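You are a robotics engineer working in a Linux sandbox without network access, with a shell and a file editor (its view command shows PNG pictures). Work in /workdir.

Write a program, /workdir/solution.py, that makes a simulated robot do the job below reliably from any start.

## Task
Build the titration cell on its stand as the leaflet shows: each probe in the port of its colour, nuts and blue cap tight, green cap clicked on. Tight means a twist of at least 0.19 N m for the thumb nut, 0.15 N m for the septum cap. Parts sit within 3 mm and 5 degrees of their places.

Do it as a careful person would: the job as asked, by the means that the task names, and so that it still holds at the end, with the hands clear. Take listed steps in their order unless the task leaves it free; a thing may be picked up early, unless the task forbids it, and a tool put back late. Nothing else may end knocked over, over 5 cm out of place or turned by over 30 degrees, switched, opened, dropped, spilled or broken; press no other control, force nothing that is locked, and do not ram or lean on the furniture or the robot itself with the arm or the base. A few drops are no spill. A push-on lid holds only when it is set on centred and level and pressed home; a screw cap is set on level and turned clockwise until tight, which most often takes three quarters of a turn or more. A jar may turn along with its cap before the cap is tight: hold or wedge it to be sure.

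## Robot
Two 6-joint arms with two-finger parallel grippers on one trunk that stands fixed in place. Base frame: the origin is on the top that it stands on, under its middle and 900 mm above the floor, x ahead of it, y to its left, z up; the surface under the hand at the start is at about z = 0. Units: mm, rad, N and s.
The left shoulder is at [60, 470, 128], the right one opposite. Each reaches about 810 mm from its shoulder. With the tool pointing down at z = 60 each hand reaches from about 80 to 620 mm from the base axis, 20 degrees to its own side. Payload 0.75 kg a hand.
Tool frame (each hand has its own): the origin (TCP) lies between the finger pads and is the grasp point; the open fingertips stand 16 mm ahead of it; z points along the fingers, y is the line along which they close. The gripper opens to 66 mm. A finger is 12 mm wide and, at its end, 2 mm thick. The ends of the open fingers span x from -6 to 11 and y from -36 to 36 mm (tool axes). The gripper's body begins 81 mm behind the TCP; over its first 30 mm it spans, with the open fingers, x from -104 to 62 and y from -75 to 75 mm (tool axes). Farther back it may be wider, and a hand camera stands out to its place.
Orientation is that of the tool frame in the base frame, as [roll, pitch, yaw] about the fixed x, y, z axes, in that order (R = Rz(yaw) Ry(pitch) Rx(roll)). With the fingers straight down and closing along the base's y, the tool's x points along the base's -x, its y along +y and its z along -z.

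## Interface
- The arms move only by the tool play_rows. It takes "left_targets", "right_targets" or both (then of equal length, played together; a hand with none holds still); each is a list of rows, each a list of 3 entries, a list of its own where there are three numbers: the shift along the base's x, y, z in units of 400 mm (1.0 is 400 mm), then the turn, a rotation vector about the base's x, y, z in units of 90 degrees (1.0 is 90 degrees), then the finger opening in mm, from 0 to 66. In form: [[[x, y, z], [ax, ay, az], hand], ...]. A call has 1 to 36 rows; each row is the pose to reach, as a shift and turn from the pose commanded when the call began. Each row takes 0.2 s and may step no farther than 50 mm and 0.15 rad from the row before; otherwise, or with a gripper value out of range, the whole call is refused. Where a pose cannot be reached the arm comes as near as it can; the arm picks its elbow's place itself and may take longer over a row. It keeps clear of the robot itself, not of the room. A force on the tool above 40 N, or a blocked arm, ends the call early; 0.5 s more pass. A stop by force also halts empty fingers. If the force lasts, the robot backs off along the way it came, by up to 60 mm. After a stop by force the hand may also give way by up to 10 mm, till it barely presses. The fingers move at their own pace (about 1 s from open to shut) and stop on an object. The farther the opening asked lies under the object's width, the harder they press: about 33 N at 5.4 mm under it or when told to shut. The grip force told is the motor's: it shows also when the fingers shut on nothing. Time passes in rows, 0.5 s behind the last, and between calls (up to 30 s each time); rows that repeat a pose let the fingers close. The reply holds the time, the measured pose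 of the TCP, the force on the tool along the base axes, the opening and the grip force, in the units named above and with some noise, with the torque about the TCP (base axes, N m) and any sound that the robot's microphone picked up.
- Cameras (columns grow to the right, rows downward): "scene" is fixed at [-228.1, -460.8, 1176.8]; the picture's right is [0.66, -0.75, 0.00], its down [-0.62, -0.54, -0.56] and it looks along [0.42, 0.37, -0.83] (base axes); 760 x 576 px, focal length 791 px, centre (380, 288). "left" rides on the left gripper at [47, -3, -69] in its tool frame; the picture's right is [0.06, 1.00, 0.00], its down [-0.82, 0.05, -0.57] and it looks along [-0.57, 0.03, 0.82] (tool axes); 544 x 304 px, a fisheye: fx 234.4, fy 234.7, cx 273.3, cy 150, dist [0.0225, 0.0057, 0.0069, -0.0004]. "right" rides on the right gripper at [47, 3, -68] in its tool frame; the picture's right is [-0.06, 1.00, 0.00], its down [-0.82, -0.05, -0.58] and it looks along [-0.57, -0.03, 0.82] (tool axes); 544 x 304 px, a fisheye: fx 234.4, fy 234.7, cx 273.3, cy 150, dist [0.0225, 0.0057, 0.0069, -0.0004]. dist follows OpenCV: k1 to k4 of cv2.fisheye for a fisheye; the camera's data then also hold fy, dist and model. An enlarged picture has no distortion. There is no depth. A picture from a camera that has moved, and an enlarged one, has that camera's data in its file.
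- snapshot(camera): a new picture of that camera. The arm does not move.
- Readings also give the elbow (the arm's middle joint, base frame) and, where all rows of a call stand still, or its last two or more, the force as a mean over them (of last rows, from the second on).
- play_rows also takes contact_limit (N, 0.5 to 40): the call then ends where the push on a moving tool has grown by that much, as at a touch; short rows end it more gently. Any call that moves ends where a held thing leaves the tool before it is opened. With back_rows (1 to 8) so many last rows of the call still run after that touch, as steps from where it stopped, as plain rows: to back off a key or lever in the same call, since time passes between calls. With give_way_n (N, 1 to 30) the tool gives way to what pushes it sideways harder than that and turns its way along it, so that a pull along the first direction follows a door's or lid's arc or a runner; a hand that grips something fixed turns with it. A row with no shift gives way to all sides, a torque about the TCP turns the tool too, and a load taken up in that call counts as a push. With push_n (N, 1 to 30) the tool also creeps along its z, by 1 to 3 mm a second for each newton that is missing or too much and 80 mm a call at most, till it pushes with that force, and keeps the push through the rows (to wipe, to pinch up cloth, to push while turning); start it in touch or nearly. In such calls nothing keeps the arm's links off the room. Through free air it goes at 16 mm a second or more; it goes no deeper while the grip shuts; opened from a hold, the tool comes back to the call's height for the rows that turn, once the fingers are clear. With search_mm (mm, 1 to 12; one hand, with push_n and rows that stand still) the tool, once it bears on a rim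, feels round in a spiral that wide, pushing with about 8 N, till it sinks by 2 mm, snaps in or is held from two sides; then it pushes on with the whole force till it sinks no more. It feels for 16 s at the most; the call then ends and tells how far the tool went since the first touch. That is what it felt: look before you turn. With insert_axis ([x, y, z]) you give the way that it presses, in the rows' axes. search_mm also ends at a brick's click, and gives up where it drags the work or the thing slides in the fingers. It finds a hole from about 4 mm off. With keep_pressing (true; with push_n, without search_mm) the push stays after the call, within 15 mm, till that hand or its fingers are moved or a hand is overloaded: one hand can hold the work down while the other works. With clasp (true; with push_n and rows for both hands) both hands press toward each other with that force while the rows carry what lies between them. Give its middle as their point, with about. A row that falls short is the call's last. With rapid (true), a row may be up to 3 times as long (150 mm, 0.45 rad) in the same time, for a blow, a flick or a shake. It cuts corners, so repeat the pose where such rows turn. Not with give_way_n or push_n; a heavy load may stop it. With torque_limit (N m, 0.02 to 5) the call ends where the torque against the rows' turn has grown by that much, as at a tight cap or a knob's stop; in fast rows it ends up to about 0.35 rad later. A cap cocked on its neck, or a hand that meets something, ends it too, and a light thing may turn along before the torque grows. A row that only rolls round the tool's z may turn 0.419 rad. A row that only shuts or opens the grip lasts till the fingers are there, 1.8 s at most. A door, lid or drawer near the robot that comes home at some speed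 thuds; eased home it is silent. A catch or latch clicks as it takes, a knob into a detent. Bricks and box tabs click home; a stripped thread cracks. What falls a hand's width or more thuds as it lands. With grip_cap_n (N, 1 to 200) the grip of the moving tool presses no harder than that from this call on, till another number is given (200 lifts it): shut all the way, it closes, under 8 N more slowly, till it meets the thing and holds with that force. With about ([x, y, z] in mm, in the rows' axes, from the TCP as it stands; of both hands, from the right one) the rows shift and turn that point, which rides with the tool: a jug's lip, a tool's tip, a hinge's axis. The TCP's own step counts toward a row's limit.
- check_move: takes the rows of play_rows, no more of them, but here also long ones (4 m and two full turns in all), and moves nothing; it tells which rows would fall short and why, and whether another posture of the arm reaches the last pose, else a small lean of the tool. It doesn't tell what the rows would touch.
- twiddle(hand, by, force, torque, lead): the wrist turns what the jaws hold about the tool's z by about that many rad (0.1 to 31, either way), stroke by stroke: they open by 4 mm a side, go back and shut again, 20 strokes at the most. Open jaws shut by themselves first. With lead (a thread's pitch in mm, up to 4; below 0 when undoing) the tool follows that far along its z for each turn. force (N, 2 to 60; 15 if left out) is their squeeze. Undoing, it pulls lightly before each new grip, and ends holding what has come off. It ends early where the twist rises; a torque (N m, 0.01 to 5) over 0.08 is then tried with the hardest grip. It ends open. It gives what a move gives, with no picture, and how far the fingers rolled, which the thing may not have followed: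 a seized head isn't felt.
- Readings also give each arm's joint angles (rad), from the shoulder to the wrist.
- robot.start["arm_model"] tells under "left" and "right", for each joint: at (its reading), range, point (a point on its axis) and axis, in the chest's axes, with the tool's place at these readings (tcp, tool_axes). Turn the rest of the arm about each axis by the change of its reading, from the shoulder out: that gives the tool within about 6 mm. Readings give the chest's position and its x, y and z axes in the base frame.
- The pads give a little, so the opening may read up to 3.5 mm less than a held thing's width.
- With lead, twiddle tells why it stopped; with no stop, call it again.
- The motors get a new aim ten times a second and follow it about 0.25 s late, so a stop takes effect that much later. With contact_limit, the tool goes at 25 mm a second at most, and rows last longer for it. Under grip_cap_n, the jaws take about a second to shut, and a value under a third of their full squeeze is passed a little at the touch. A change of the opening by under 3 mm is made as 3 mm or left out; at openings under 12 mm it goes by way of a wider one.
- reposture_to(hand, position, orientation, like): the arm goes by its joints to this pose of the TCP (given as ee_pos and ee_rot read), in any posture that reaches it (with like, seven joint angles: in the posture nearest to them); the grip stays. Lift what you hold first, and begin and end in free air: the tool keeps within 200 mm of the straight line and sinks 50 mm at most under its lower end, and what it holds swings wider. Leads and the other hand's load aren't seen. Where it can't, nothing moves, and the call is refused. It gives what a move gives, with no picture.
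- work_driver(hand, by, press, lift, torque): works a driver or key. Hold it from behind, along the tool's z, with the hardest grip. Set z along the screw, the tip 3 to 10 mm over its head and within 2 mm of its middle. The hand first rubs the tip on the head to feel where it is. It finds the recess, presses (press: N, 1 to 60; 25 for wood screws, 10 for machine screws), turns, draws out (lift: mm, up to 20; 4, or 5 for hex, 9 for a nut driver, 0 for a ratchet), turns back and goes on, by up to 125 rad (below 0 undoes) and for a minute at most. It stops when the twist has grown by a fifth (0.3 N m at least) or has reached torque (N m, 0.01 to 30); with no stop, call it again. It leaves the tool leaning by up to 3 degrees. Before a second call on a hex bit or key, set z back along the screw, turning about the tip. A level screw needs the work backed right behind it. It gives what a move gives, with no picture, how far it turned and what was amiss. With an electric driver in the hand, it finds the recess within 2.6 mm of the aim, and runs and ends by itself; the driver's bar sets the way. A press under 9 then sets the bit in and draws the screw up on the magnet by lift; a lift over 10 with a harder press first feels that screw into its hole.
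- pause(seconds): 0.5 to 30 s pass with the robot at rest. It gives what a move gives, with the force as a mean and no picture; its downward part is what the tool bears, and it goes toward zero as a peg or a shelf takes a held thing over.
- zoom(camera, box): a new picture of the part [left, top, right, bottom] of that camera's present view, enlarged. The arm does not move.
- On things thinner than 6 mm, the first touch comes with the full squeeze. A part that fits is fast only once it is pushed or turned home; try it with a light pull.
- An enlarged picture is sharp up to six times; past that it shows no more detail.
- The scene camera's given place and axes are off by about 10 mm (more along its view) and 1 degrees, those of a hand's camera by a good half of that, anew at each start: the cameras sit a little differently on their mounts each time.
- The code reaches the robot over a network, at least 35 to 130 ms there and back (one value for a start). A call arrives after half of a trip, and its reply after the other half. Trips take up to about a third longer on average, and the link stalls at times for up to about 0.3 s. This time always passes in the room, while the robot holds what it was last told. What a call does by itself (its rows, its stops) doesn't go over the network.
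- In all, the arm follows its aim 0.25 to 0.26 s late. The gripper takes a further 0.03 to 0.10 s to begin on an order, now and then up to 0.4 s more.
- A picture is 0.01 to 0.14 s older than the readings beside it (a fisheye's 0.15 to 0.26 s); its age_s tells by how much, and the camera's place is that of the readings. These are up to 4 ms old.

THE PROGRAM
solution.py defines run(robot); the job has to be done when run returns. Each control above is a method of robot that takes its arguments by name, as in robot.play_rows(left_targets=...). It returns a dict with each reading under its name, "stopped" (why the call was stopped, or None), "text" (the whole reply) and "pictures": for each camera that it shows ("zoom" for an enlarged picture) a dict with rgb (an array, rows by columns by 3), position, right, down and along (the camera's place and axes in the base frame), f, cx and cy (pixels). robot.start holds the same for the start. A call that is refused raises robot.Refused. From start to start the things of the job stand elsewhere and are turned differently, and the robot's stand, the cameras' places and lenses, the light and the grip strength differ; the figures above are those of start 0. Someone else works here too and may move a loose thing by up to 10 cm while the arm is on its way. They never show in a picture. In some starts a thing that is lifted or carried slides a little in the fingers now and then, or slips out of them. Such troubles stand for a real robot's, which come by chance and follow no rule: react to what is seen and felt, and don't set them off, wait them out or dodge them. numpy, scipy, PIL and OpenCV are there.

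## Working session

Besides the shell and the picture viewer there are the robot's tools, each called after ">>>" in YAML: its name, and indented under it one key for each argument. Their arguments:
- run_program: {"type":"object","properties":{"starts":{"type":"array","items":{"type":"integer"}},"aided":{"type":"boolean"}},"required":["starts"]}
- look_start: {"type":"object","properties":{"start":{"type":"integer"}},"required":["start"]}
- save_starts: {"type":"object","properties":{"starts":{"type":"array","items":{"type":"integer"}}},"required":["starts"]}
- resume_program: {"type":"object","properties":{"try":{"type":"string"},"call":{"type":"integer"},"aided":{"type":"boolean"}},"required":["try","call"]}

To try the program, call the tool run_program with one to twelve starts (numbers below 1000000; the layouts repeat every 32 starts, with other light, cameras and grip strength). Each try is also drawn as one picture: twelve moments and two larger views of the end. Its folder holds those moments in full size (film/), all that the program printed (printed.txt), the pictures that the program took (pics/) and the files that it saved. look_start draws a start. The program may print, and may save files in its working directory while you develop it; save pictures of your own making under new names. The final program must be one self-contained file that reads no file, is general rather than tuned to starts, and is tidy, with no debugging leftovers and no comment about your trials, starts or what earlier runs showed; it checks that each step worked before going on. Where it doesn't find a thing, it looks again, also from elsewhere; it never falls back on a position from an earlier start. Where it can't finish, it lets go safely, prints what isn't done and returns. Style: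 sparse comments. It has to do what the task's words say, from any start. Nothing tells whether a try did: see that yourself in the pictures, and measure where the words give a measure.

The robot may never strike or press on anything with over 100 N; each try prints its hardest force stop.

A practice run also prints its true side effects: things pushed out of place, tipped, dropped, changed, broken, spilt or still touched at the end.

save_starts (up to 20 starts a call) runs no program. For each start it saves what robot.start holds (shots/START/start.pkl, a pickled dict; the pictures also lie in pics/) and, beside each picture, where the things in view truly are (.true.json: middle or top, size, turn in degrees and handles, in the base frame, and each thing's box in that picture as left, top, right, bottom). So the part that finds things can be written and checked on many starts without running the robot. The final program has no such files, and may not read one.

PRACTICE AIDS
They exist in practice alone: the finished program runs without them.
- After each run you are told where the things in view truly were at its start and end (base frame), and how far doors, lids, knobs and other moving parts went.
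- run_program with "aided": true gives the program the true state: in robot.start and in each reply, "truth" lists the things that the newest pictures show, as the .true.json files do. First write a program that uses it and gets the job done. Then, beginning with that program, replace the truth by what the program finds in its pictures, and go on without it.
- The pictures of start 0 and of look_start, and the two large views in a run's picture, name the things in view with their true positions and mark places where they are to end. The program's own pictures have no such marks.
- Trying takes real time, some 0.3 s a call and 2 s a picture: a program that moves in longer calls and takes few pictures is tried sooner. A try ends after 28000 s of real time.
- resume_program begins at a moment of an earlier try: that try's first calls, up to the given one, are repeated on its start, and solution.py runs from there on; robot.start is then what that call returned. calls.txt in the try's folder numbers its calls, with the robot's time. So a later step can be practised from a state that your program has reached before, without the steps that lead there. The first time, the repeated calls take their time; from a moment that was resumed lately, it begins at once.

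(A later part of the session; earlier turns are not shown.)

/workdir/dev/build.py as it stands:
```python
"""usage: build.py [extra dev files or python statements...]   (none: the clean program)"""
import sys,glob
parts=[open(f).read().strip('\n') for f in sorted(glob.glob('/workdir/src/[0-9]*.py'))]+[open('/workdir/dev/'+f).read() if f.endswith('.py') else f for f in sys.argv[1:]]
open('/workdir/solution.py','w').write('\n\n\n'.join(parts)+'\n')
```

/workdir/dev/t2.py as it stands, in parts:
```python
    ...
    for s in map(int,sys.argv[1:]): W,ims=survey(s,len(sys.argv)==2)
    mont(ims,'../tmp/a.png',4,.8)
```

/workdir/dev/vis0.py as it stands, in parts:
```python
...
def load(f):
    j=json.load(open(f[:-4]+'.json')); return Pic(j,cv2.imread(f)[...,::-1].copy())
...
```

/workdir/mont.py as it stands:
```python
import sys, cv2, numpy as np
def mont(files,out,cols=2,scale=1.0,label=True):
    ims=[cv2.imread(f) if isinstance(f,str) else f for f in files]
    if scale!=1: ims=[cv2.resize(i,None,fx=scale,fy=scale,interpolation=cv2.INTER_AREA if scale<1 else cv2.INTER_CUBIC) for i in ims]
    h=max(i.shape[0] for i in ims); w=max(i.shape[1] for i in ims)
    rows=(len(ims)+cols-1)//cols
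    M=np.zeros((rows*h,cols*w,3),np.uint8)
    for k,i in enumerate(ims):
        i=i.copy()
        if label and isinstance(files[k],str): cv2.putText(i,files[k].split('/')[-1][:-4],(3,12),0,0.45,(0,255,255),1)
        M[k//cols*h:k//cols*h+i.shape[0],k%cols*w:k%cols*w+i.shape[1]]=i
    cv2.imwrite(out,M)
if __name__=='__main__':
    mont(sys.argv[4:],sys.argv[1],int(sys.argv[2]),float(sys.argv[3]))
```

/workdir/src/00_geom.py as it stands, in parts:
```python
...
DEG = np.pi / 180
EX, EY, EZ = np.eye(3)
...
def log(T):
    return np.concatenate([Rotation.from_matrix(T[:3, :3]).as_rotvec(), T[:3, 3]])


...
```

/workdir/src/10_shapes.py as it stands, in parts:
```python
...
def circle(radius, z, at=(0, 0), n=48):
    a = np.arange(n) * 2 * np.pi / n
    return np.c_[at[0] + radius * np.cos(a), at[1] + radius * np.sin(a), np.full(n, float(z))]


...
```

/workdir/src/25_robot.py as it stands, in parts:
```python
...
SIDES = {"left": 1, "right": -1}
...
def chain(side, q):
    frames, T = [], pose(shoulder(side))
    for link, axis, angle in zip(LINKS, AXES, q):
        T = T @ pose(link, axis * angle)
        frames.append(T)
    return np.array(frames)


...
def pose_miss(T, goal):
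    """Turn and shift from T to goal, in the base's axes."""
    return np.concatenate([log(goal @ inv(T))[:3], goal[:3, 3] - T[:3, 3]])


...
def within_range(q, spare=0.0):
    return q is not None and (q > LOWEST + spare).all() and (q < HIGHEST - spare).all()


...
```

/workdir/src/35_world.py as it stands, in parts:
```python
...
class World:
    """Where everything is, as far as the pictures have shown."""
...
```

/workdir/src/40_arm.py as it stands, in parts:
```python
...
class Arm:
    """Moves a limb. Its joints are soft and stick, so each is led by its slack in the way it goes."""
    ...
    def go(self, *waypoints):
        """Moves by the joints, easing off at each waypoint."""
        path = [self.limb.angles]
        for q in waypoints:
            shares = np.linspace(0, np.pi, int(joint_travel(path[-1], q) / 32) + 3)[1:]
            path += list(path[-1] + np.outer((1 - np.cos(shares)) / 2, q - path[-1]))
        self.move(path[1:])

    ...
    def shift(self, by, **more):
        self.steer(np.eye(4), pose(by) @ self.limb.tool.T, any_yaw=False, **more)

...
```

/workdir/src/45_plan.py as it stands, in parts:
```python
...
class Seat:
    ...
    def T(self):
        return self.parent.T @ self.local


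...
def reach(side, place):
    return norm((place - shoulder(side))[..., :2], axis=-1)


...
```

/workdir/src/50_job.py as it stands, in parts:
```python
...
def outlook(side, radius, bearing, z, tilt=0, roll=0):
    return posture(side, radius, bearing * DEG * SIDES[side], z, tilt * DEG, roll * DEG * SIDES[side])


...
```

View /workdir/tmp/a.png

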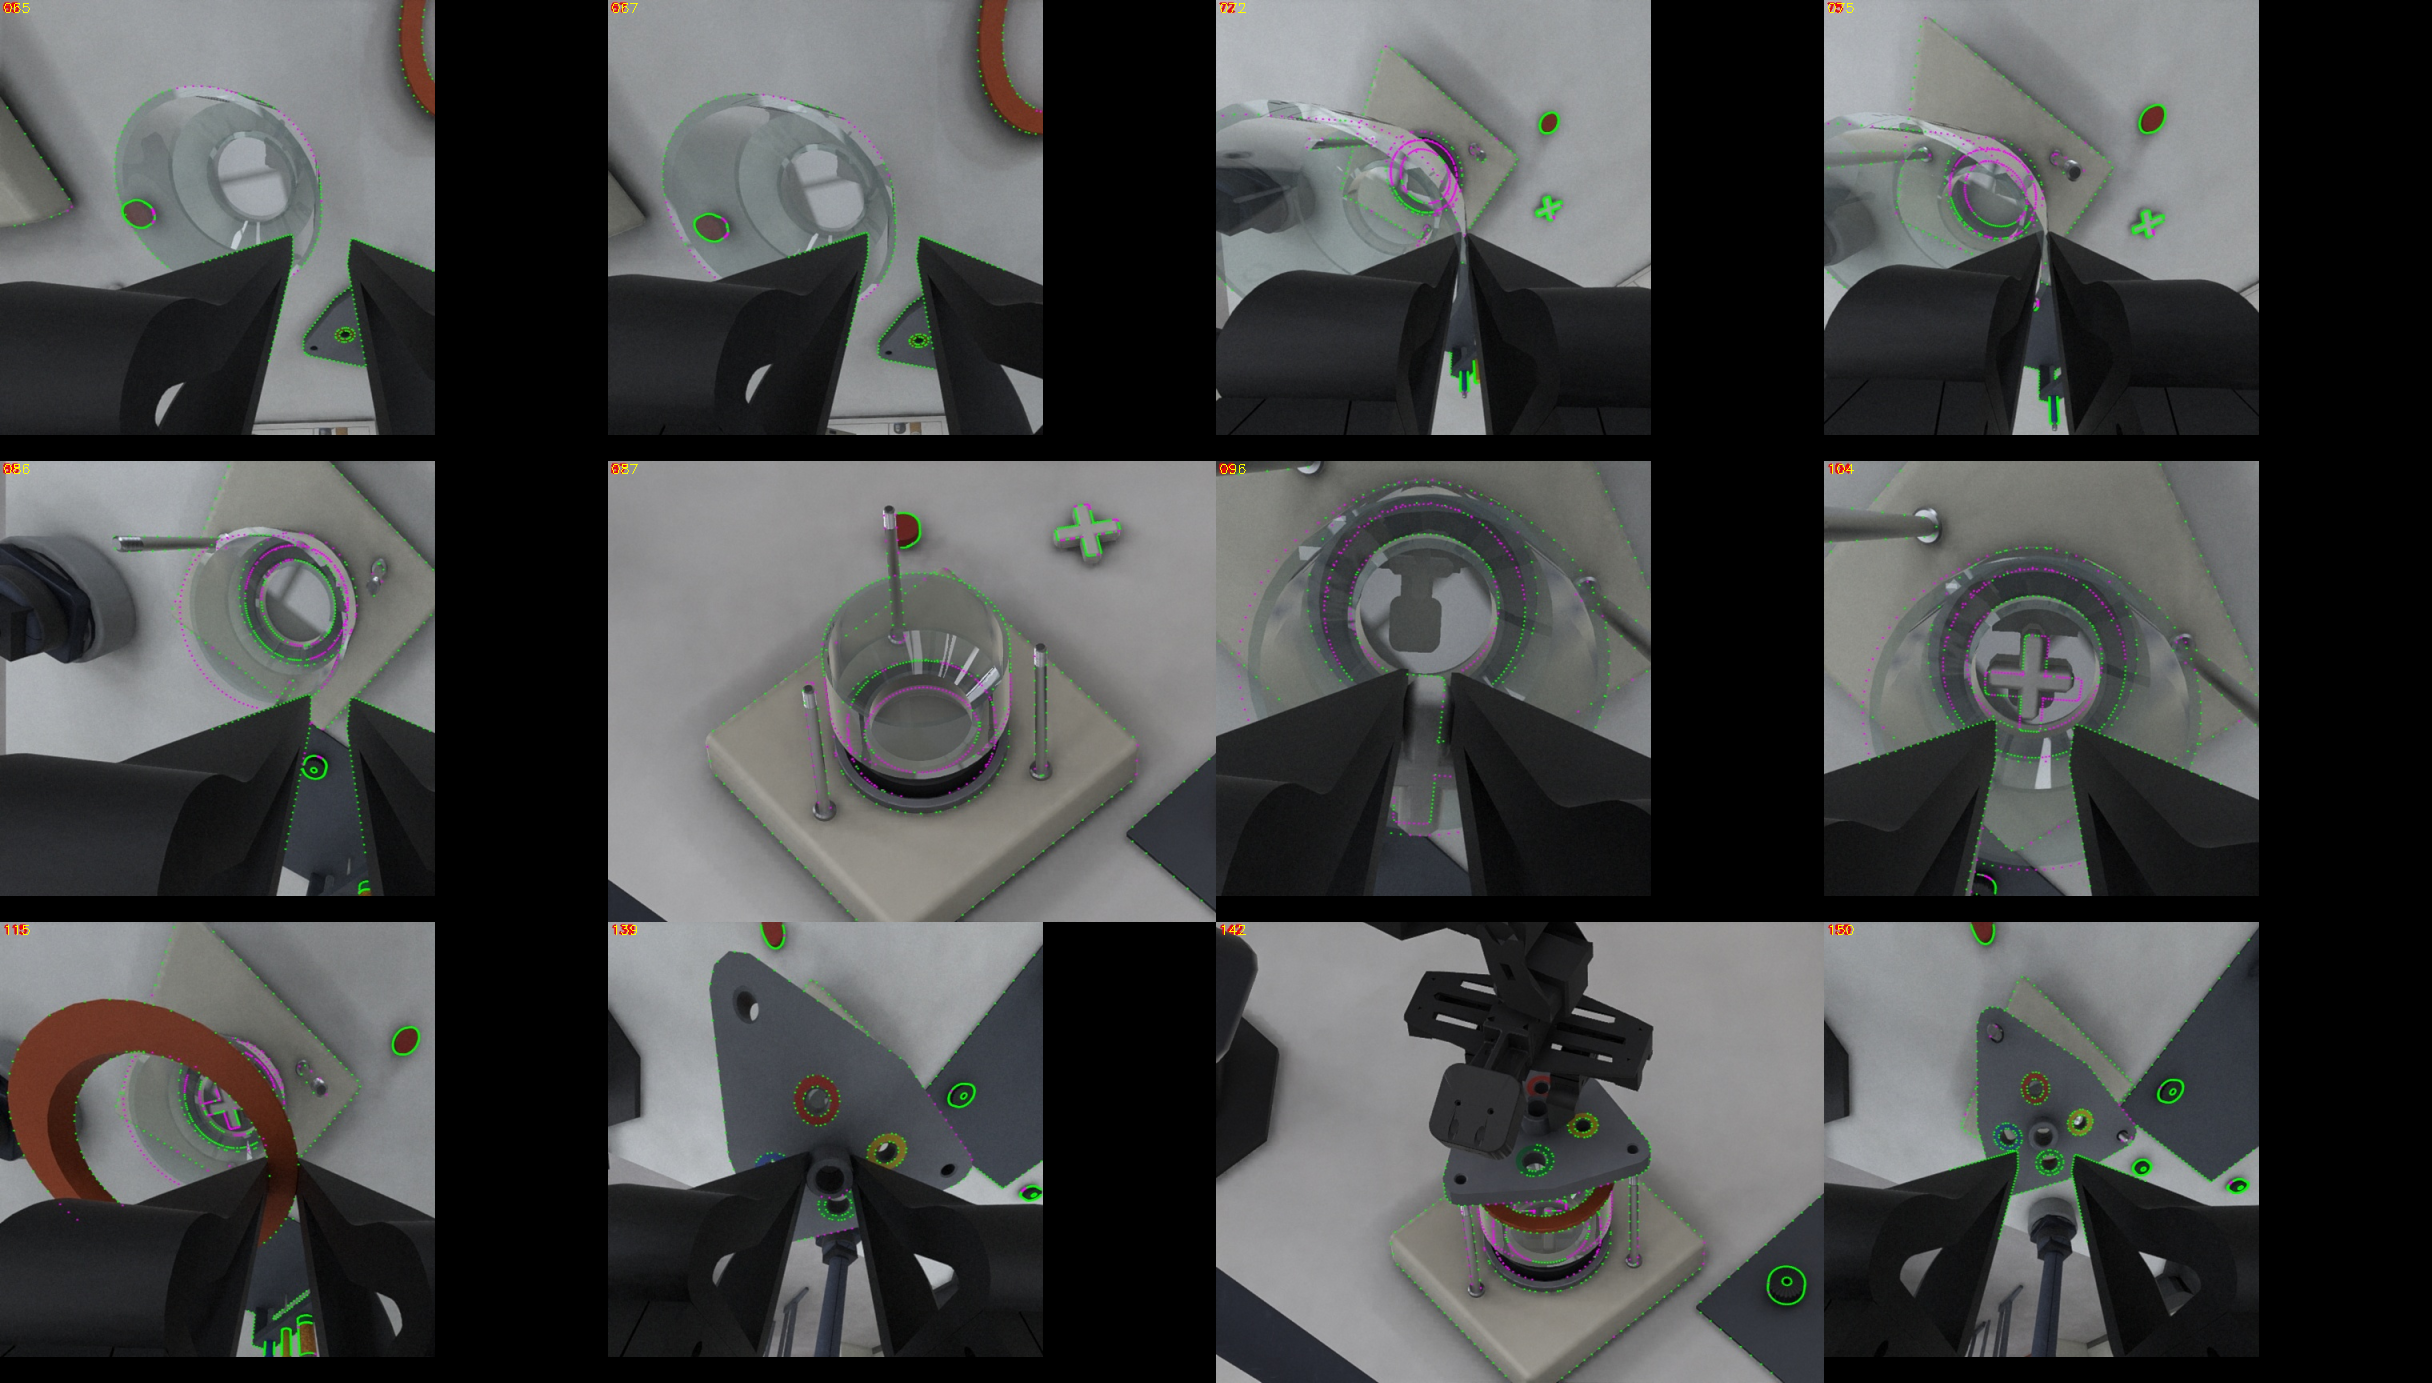

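```bash
cd /workdir; cat > dev/e6.py <<'E'
import pickle,time
def run(robot):
    W=World(); arms={s:Arm(robot,W.limbs[s]) for s in SIDES}; out=[]
    rng=np.random.default_rng(int(abs(robot.start['pictures']['scene']['position'][0])*1000))
    for s,a in arms.items():
        a.shift(EZ*(315-a.limb.T[2,3]),step=30); a.go(outlook(s,280,-20,315),outlook(s,240,60,315))
    t0=time.time()
    for s,a in arms.items():
        a.go(outlook(s,330,-10,300))
        t1=time.time()
        while time.time()-t1<150:
            q=outlook(s,rng.uniform(140,620),rng.uniform(-110,10) if rng.random()<.85 else rng.uniform(10,110),rng.uniform(15,380) if rng.random()<.5 else rng.uniform(15,120),*((0,rng.uniform(-160,160)) if rng.random()<.7 else (rng.uniform(0,60),rng.uniform(-30,30))))
            if not within_range(q): continue
            rows=[]
            for k in np.linspace(0,1,9)[1:]:
                st=pose_miss(a.aim,chain(s,a.limb.q+(q-a.limb.q)*k)[-1]); rows.append([(st[3:]/400).tolist(),(st[:3]/(np.pi/2)).tolist(),30.])
            try: r=robot.check_move(**{s+'_targets':rows})
            except Exception as e: r=dict(text='REFUSED '+str(e))
            out.append((s,q,r['text']))
        a.go(outlook(s,240,60,315))
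    pickle.dump(out,open('log.pkl','wb')); print(len(out))
    for o in out[:4]: print(o[2][:300])
E
python dev/build.py e6.py
```

```text
(no output)
```

>>> run_program:
  starts: [1,8,3,12]

```text
start 1: the program ran to its end; ended at 102 s after 1023 calls; force stops 0; side effects: none; picture: runs/012_start1/film.png
truly, at the start (base frame, mm): cell stirrer stand middle [271.0, 177.0, 77.0], turned -88.0 degrees; centring ring middle [402.0, 342.0, 8.0], turned -102.0 degrees; glass titration cell middle [119.0, 302.0, 41.0], turned 87.0 degrees; stirring cross middle [525.0, -226.0, 6.0], turned 74.0 degrees; seal ring middle [214.0, 567.0, 6.0], turned 103.0 degrees; cell head middle [388.0, 509.0, 16.0], turned 91.0 degrees; rubber septum middle [528.0, 129.0, 7.0], turned 14.0 degrees; drying tube middle [410.0, -65.0, 101.0], turned -89.0 degrees; platinum electrode middle [412.0, -165.0, 67.0], turned -89.0 degrees; dosing tip middle [411.0, -115.0, 63.0], turned -89.0 degrees; drain tube middle [410.0, -15.0, 63.0], turned -89.0 degrees; thumb nut middle [425.0, 230.0, 9.0], turned 57.0 degrees; thumb nut middle [82.0, -9.0, 9.0], turned 109.0 degrees; thumb nut middle [423.0, -302.0, 9.0], turned -2.0 degrees; septum cap middle [212.0, -143.0, 13.0], turned 132.0 degrees; vent cap middle [266.0, -134.0, 14.0], turned 8.0 degrees
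truly, at the end (base frame, mm): cell stirrer stand middle [271.0, 177.0, 77.0], turned -88.0 degrees; centring ring middle [402.0, 342.0, 8.0], turned -102.0 degrees; glass titration cell middle [119.0, 302.0, 41.0], turned 87.0 degrees; stirring cross middle [525.0, -226.0, 6.0], turned 74.0 degrees; seal ring middle [214.0, 567.0, 6.0], turned 103.0 degrees; cell head middle [388.0, 509.0, 16.0], turned 91.0 degrees; rubber septum middle [528.0, 129.0, 7.0], turned 14.0 degrees; drying tube middle [410.0, -65.0, 101.0], turned -89.0 degrees; platinum electrode middle [412.0, -165.0, 67.0], turned -89.0 degrees; dosing tip middle [411.0, -115.0, 63.0], turned -89.0 degrees; drain tube middle [410.0, -15.0, 63.0], turned -89.0 degrees; thumb nut middle [425.0, 230.0, 9.0], turned 57.0 degrees; thumb nut middle [82.0, -9.0, 9.0], turned 109.0 degrees; thumb nut middle [423.0, -302.0, 9.0], turned -2.0 degrees; septum cap middle [212.0, -143.0, 13.0], turned 132.0 degrees; vent cap middle [266.0, -134.0, 14.0], turned 8.0 degrees
1013
every row is in reach
every row is in reach
every row is in reach
every row is in reach

start 8: the program ran to its end; ended at 153 s after 757 calls; force stops 0; side effects: none; picture: runs/012_start8/film.png
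truly, at the start (base frame, mm): cell stirrer stand middle [180.0, 132.0, 77.0], turned 87.0 degrees; centring ring middle [466.0, 238.0, 8.0], turned -153.0 degrees; glass titration cell middle [275.0, 350.0, 41.0], turned -100.0 degrees; stirring cross middle [355.0, 181.0, 6.0], turned -124.0 degrees; seal ring middle [219.0, 502.0, 6.0], turned 140.0 degrees; cell head middle [444.0, 431.0, 16.0], turned -50.0 degrees; rubber septum middle [281.0, 256.0, 7.0], turned -135.0 degrees; drying tube middle [420.0, -70.0, 101.0], turned -90.0 degrees; platinum electrode middle [420.0, -170.0, 67.0], turned -90.0 degrees; dosing tip middle [420.0, -120.0, 63.0], turned -90.0 degrees; drain tube middle [420.0, -20.0, 63.0], turned -90.0 degrees; thumb nut middle [284.0, -9.0, 13.0], turned -112.0 degrees; thumb nut middle [184.0, -71.0, 9.0], turned -78.0 degrees; thumb nut middle [251.0, -263.0, 9.0], turned -109.0 degrees; septum cap middle [499.0, 60.0, 11.0], turned -3.0 degrees; vent cap middle [540.0, -72.0, 10.0], turned 133.0 degrees
truly, at the end (base frame, mm): cell stirrer stand middle [180.0, 132.0, 77.0], turned 87.0 degrees; centring ring middle [466.0, 238.0, 8.0], turned -153.0 degrees; glass titration cell middle [275.0, 350.0, 41.0], turned -100.0 degrees; stirring cross middle [355.0, 181.0, 6.0], turned -124.0 degrees; seal ring middle [219.0, 502.0, 6.0], turned 140.0 degrees; cell head middle [444.0, 431.0, 16.0], turned -50.0 degrees; rubber septum middle [281.0, 256.0, 7.0], turned -135.0 degrees; drying tube middle [420.0, -70.0, 101.0], turned -90.0 degrees; platinum electrode middle [420.0, -170.0, 67.0], turned -90.0 degrees; dosing tip middle [420.0, -120.0, 63.0], turned -90.0 degrees; drain tube middle [420.0, -20.0, 63.0], turned -90.0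 degrees; thumb nut middle [284.0, -9.0, 13.0], turned -112.0 degrees; thumb nut middle [184.0, -71.0, 9.0], turned -78.0 degrees; thumb nut middle [251.0, -263.0, 9.0], turned -109.0 degrees; septum cap middle [499.0, 60.0, 11.0], turned -3.0 degrees; vent cap middle [540.0, -72.0, 10.0], turned 133.0 degrees
748
every row is in reach
every row is in reach
left hand would fall short: row 8 (row 8: joint 6 at its end (1 is at the shoulder); short by 9.0 mm and 0.89 rad; another posture of the arm reaches the last pose)
left hand would fall short: row 6, 7, 8 (row 6: the arm would meet the robot's body; short by 30.0 mm and 0.105 rad; no clear posture reaches the last pose from here)

start 3: the program ran to its end; ended at 112 s after 882 calls; force stops 0; side effects: none; picture: runs/012_start3/film.png
truly, at the start (base frame, mm): cell stirrer stand middle [709.0, -124.0, 77.0], turned -100.0 degrees; centring ring middle [390.0, -239.0, 8.0], turned -123.0 degrees; glass titration cell middle [736.0, -301.0, 41.0], turned -177.0 degrees; stirring cross middle [487.0, -179.0, 6.0], turned -105.0 degrees; seal ring middle [583.0, -406.0, 6.0], turned 101.0 degrees; cell head middle [418.0, -394.0, 16.0], turned 174.0 degrees; rubber septum middle [539.0, 89.0, 11.0], turned -127.0 degrees; drying tube middle [483.0, 142.0, 101.0], turned 83.0 degrees; platinum electrode middle [495.0, 241.0, 67.0], turned 83.0 degrees; dosing tip middle [489.0, 192.0, 63.0], turned 83.0 degrees; drain tube middle [476.0, 92.0, 63.0], turned 83.0 degrees; thumb nut middle [553.0, -113.0, 9.0], turned 96.0 degrees; thumb nut middle [377.0, 204.0, 9.0], turned -38.0 degrees; thumb nut middle [461.0, -50.0, 9.0], turned 37.0 degrees; septum cap middle [392.0, -33.0,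 11.0], turned 78.0 degrees; vent cap middle [396.0, -109.0, 10.0], turned 50.0 degrees
truly, at the end (base frame, mm): cell stirrer stand middle [709.0, -124.0, 77.0], turned -100.0 degrees; centring ring middle [390.0, -239.0, 8.0], turned -123.0 degrees; glass titration cell middle [736.0, -301.0, 41.0], turned -177.0 degrees; stirring cross middle [487.0, -179.0, 6.0], turned -105.0 degrees; seal ring middle [583.0, -406.0, 6.0], turned 101.0 degrees; cell head middle [418.0, -394.0, 16.0], turned 174.0 degrees; rubber septum middle [539.0, 89.0, 11.0], turned -127.0 degrees; drying tube middle [483.0, 142.0, 101.0], turned 83.0 degrees; platinum electrode middle [495.0, 241.0, 67.0], turned 83.0 degrees; dosing tip middle [489.0, 192.0, 63.0], turned 83.0 degrees; drain tube middle [476.0, 92.0, 63.0], turned 83.0 degrees; thumb nut middle [553.0, -113.0, 9.0], turned 96.0 degrees; thumb nut middle [377.0, 204.0, 9.0], turned -38.0 degrees; thumb nut middle [461.0, -50.0, 9.0], turned 37.0 degrees; septum cap middle [392.0, -33.0, 11.0], turned 78.0 degrees; vent cap middle [396.0, -109.0, 10.0], turned 50.0 degrees
872
every row is in reach
left hand would fall short: row 6, 7, 8 (row 6: the arm would meet the robot's body; short by 23.0 mm and 0.07 rad; no clear posture reaches the last pose from here)
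every row is in reach
left hand would fall short: row 8 (row 8: the arm would meet the robot's body; short by 47.0 mm and 0.052 rad; no clear posture reaches the last pose from here; it does with the tool turned by [-0.07, 0.244, 0.0] rad about the base axes)

start 12: the program ran to its end; ended at 131 s after 845 calls; force stops 0; side effects: none; picture: runs/012_start12/film.png
truly, at the start (base frame, mm): cell stirrer stand middle [279.0, 44.0, 77.0], turned -80.0 degrees; centring ring middle [366.0, 289.0, 8.0], turned 55.0 degrees; glass titration cell middle [89.0, 126.0, 41.0], turned -66.0 degrees; stirring cross middle [450.0, 181.0, 6.0], turned 27.0 degrees; seal ring middle [239.0, 475.0, 6.0], turned 92.0 degrees; cell head middle [567.0, 393.0, 16.0], turned 2.0 degrees; rubber septum middle [194.0, -191.0, 7.0], turned -180.0 degrees; drying tube middle [427.0, -165.0, 101.0], turned -90.0 degrees; platinum electrode middle [428.0, -265.0, 67.0], turned -90.0 degrees; dosing tip middle [427.0, -215.0, 63.0], turned -90.0 degrees; drain tube middle [427.0, -115.0, 63.0], turned -90.0 degrees; thumb nut middle [263.0, -92.0, 13.0], turned 63.0 degrees; thumb nut middle [381.0, -144.0, 13.0], turned -78.0 degrees; thumb nut middle [205.0, -277.0, 9.0], turned -50.0 degrees; septum cap middle [384.0, -407.0, 11.0], turned -121.0 degrees; vent cap middle [483.0, 10.0, 10.0], turned 167.0 degrees
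truly, at the end (base frame, mm): cell stirrer stand middle [279.0, 44.0, 77.0], turned -80.0 degrees; centring ring middle [366.0, 289.0, 8.0], turned 55.0 degrees; glass titration cell middle [89.0, 126.0, 41.0], turned -66.0 degrees; stirring cross middle [450.0, 181.0, 6.0], turned 27.0 degrees; seal ring middle [239.0, 475.0, 6.0], turned 92.0 degrees; cell head middle [567.0, 393.0, 16.0], turned 2.0 degrees; rubber septum middle [194.0, -191.0, 7.0], turned -180.0 degrees; drying tube middle [427.0, -165.0, 101.0], turned -90.0 degrees; platinum electrode middle [428.0, -265.0, 67.0], turned -90.0 degrees; dosing tip middle [427.0, -215.0, 63.0], turned -90.0 degrees; drain tube middle [427.0, -115.0, 63.0], turned -90.0 degrees; thumb nut middle [263.0, -92.0, 13.0], turned 63.0 degrees; thumb nut middle [381.0, -144.0, 13.0], turned -78.0 degrees; thumb nut middle [205.0, -277.0, 9.0], turned -50.0 degrees; septum cap middle [384.0, -407.0, 11.0], turned -121.0 degrees; vent cap middle [483.0, 10.0, 10.0], turned 167.0 degrees
835
every row is in reach
left hand would fall short: row 6, 7, 8 (row 6: the arm would meet the robot's body; short by 50.0 mm and 0.279 rad; no clear posture reaches the last pose from here)
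every row is in reach
left hand would fall short: row 8 (row 8: the arm would meet the robot's body; short by 22.0 mm and 0.017 rad; no clear posture reaches the last pose from here; it does with the tool turned by [-0.244, 0.087, 0.0] rad about the base axes)
```

```bash
cd /workdir/dev; cat > g1.py <<'E'
from lib import *
import re,collections
S=[o for f in glob.glob('../runs/012_*/log.pkl') for o in pickle.load(open(f,'rb'))]
why=collections.Counter(); G=[]
for s,q,t in S:
    m=re.search(r'short: row ([\d, ]+) \(row \d: ([^;]*);',t)
    why[m.group(2) if m else t[:40]]+=1
    if not m: G.append((s,q,0,0))
    elif 'body' in m.group(2):
        rows=[int(x) for x in m.group(1).split(',')]; q0=outlook(s,330,-10,300)
        G.append((s,q0+(q-q0)*rows[0]/8,1,float(re.search(r'short by ([\d.]+)',t).group(1))))
        if rows[0]>1: G.append((s,q0+(q-q0)*(rows[0]-1)/8,0,0))
print(why,len(G)); pickle.dump(G,open('guard.pkl','wb'))
ims=[]
for lo,hi in ((0,70),(70,130),(130,200),(200,280),(280,400)):
    im=np.full((520,640,3),255,np.uint8)
    for s,q,b,d in G:
        T=chain(s,q)[-1]; p=T[:3,3]
        if lo<=p[2]<hi and T[2,2]<-.99: cv2.circle(im,(int(400-p[1]*SIDES[s]*.6),int(420-p[0]*.6)),2,(0,0,255) if b else (0,170,0),-1)
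    cv2.drawMarker(im,(400,420),(0,0,0)); cv2.drawMarker(im,(int(400-470*.6),int(420-36)),(0,0,0)); cv2.putText(im,'z %d-%d'%(lo,hi),(5,20),0,.6,(0,0,0)); ims.append(im)
mont(ims,'../tmp/a.png',3)
E
python g1.py
```

```text
Counter({'every row is in reach': 2350, "the arm would meet the robot's body": 1018, 'joint 6 at its end (1 is at the shoulder)': 98, "the arm can't take that pose from this posture": 2}) 4386
```

View /workdir/tmp/a.png

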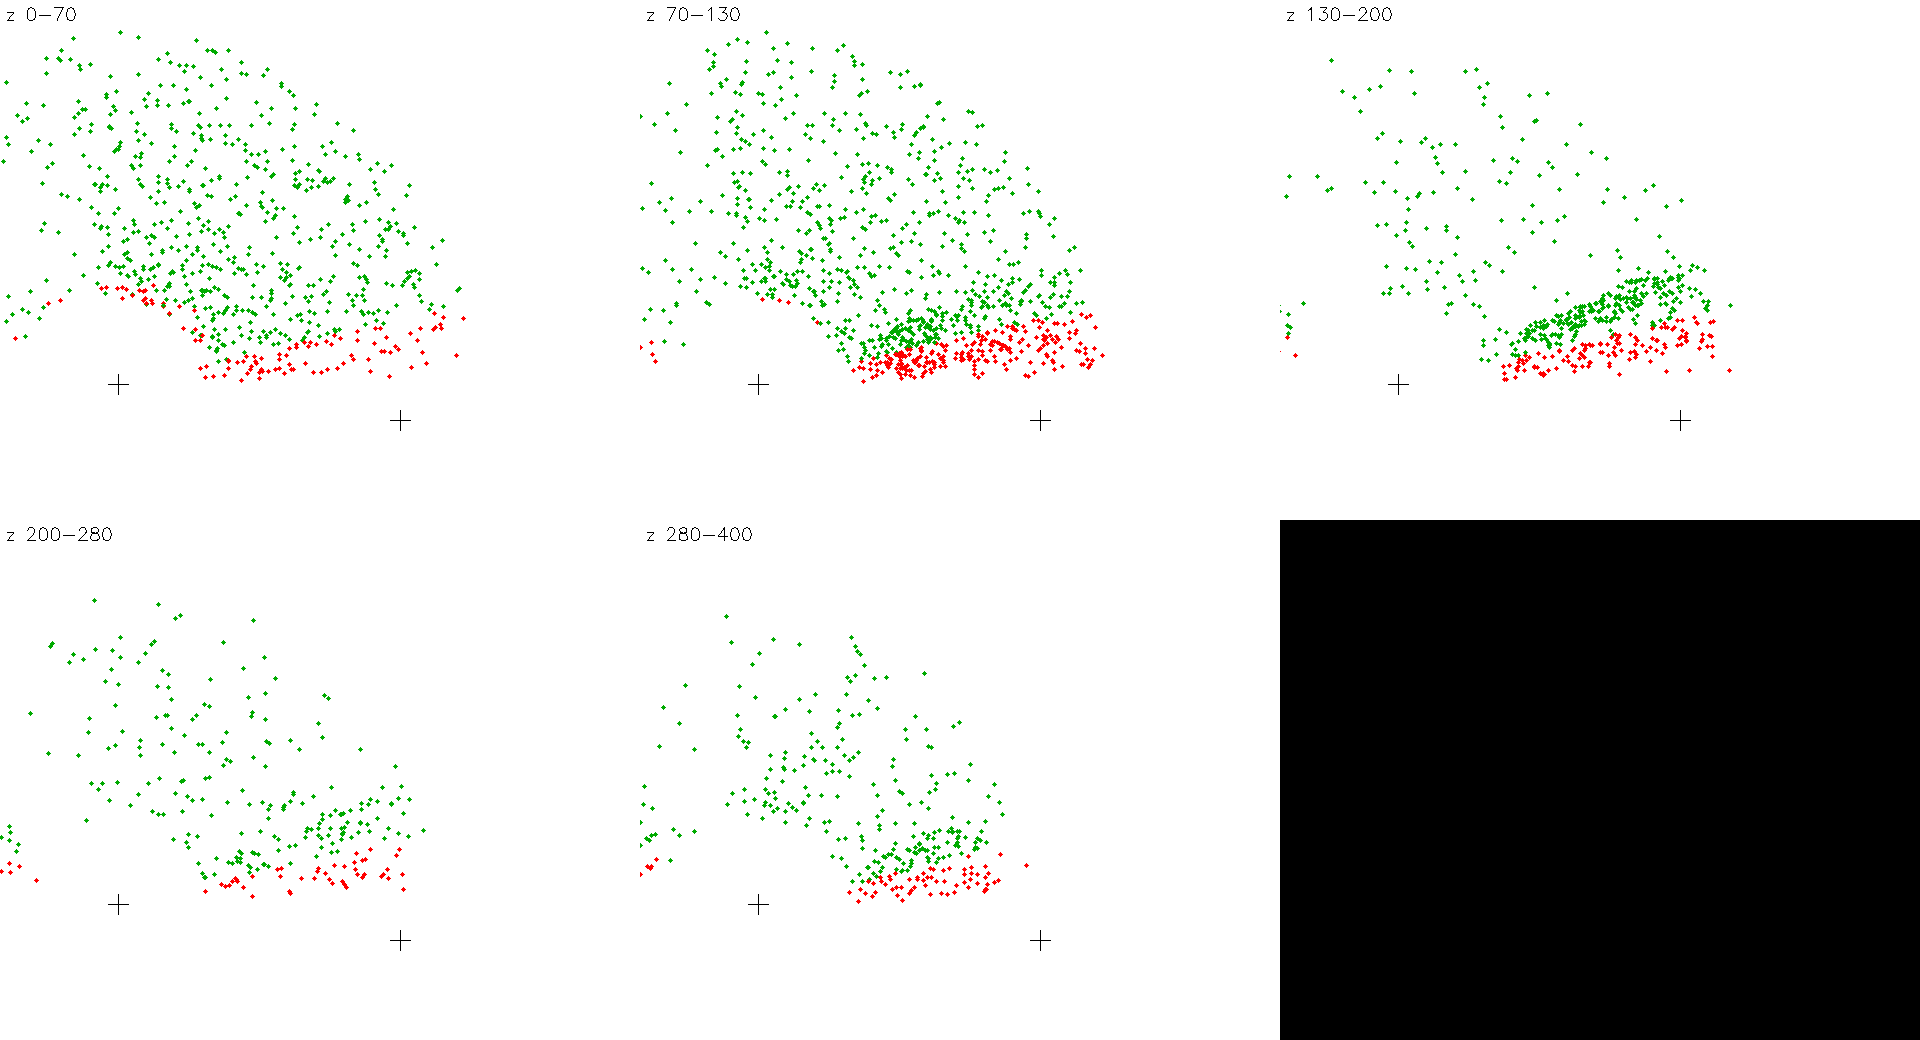

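```bash
cd /workdir/dev; cat > g2.py <<'E'
from lib import *
G=pickle.load(open('guard.pkl','rb')); ims=[]
for side in SIDES:
  for sg in (-1,1):
    im=np.full((500,480,3),255,np.uint8)
    for s,q,b,d in G:
        if s==side and q[0]*sg>50*DEG: cv2.circle(im,(int((abs(q[0])/DEG-50)*10),int(250-q[1]/DEG*3.3)),2,(0,0,255) if b else (0,170,0),-1)
    for a in range(50,100,5): cv2.putText(im,str(a),((a-50)*10,495),0,.4,(0,0,0)); cv2.line(im,((a-50)*10,480),((a-50)*10,0),(220,220,220))
    for a in range(-60,70,20): cv2.putText(im,str(a),(450,int(250-a*3.3)),0,.4,(0,0,0))
    cv2.putText(im,'%s %d'%(side,sg),(5,20),0,.6,(0,0,0)); ims.append(im)
im=np.full((500,480,3),255,np.uint8)
for s,q,b,d in G:
    if abs(q[0])<66*DEG:
        T=chain(s,q)[-1]; r=reach(s,T[:3,3])
        if r<260: cv2.circle(im,(int((r-120)*3),int(480-T[2,3]*1.5)),2 if T[2,2]<-.999 else 4,(0,0,255) if b else (0,170,0),-1)
for a in range(120,260,20): cv2.putText(im,str(a),((a-120)*3,495),0,.4,(0,0,0))
ims.append(im); mont(ims,'../tmp/a.png',3)
for s,q,b,d in G:
    if b and abs(q[0])<70*DEG: T=chain(s,q)[-1]; print(s[0],(q/DEG).round(),'r%d z%d'%(reach(s,T[:3,3]),T[2,3]),d,end=' | ')
E
python g2.py | cut -c1-3500
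```

```text
l [ 67. -28.  93.   0. 115.  13.] r185 z347 4.0 | l [ 69.  -5. 109.   0.  76.  -6.] r323 z159 18.0 | l [ 67.   1. 117.  -0.  37. -12.] r417 z107 9.0 | l [ 69.   2.  72.   0.  90. -16.] r412 z321 27.0 | l [ 67. -21. 118.   0.  45.   5.] r369 z238 10.0 | l [-29. -27. 155.   0.  52. 112.] r154 z36 27.0 | l [-62. -26. 155.   0.  51. -43.] r155 z34 17.0 | l [68.  3. 96. -0. 50. -8.] r472 z204 20.0 | l [ 70.  17.  81.   0.  82. -35.] r442 z157 36.0 | l [ 69.   6. 109.   0.  65. -91.] r361 z94 21.0 | l [-15. -31. 150.   0.  60.  60.] r158 z67 5.0 | l [   0.  -24.  155.    0.   50. -135.] r159 z31 13.0 | l [ 67. -30. 124.   0.  86.  76.] r199 z194 7.0 | l [ 68. -51. 125.  -0.  62. -13.] r232 z301 7.0 | r [-68.  22.  92.   0.  21.  13.] r582 z118 27.0 | r [-68. -16.  82.   0. 113.  19.] r252 z352 9.0 | r [  20.  -18.  154.    0.   44. -102.] r174 z16 7.0 | r [-69.  26.  90.   0.  64. -83.] r455 z36 27.0 | r [  50.  -26.  159.    0.   47. -143.] r143 z20 45.0 | r [-66. -10. 101.  -0.  41.  15.] r456 z295 7.0 | r [  3. -36. 152.   0.  64.  90.] r140 z72 16.0 | r [ -67.   14.  101.    0.   65. -105.] r402 z75 9.0 | r [ 30. -28. 155.   0.  52. -81.] r150 z38 31.0 | r [-66.  -3.  90.   0.  93. -52.] r343 z244 4.0 | r [-69.  23.  72.   0.  85. -37.] r471 z153 31.0 | l [ 34. -25. 152.   0.  53. -71.] r167 z46 12.0 | l [ 66.  23.  88.   0.  69. -73.] r451 z73 5.0 | l [ 68.  12. 100.   0.  68.  36.] r397 z98 20.0 | l [ 67. -13. 108.  -0.  46.  16.] r414 z256 10.0 | l [ 67. -15.  90.  -0.  94.  20.] r307 z316 9.0 | l [ 69.  -3. 124.   0.  59. 101.] r301 z78 22.0 | l [ 68.  14.  61.   0. 104.   6.] r421 z279 23.0 | l [ 68.   3. 111.   0.  56.   9.] r387 z110 23.0 | l [ 68.  -5. 117.   0.  67.  63.] r312 z116 16.0 | l [ 67. -30. 160.   0.  31.  -4.] r195 z33 8.0 | l [-36. -33. 154.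   0.  59.  76.] r144 z58 27.0 | l [-13. -22. 156.   0.  47. 129.] r159 z23 16.0 | l [ 68.  -4. 127.  -0.  24.   2.] r401 z103 22.0 | r [  5. -27. 153.   0.  54. -96.] r158 z46 9.0 | r [ 22. -28. 155.   0.  53. 110.] r150 z38 28.0 | r [-69.  25.  73.   0.  82. 103.] r477 z133 32.0 | r [-69.  16.  64.  -0.  55. -13.] r574 z314 39.0 | r [-66.  28.  81.  -0.  70.  22.] r482 z67 3.0 | r [-68. -22.  91.   0. 112.  16.] r219 z340 11.0 | r [-68.  25.  78.  -0.  62.  18.] r523 z115 26.0 | r [ 23. -30. 156.   0.  54. 133.] r146 z41 31.0 | r [-67.   5. 116.   0.  59. 127.] r341 z66 13.0 | r [-41. -19. 152.   0.  47. -63.] r176 z26 8.0 | r [ 55. -26. 154.   0.  52.  58.] r158 z39 20.0 | r [-10. -29. 151.   0.  58. 110.] r161 z61 3.0 | r [-68.  -2. 112.  -0.  51. -21.] r394 z138 17.0 | r [-70.  17.  54.   0. 109. -94.] r427 z295 34.0 | l [ 66. -62. 148.   0.  60.   7.] r174 z174 3.0 | l [-53. -43. 168.   0.  34.   4.] r154 z28 13.0 | l [ 69.  -2.  68.   0. 114.  15.] r324 z349 17.0 | l [  -3.  -31.  156.    0.   55. -102.] r142 z44 23.0 | l [-46. -19. 153.   0.  47. -57.] r175 z24 9.0 | l [-59. -30. 172.   0.   4. -15.] r198 z15 6.0 | l [ 69. -18.  86.   0. 112.  68.] r243 z344 17.0 | l [-44. -36. 151.   0.  65. 132.] r143 z80 10.0 | l [ -21.  -37.  149.    0.   68. -107.] r144 z90 8.0 | l [  68.   -1.  125.    0.   56. -119.] r303 z59 17.0 | l [ 14. -49. 164.   0.  43. -22.] r160 z58 7.0 | r [-69. -34. 113.   0. 101.  47.] r174 z267 14.0 | r [-18. -54. 167.   0.  41.  20.] r156 z55 15.0 | r [ 38. -20. 155.   0.  45. -85.] r164 z17 21.0 | r [-69.  14.  67.   0.  99. -16.] r424 z252 27.0 | r [-69. -21.  99.   0. 102.  40.] r240 z292 16.0 | r [-67.  19.  89.   0.  72. -18.] r439 z100 17.0 | r [
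```

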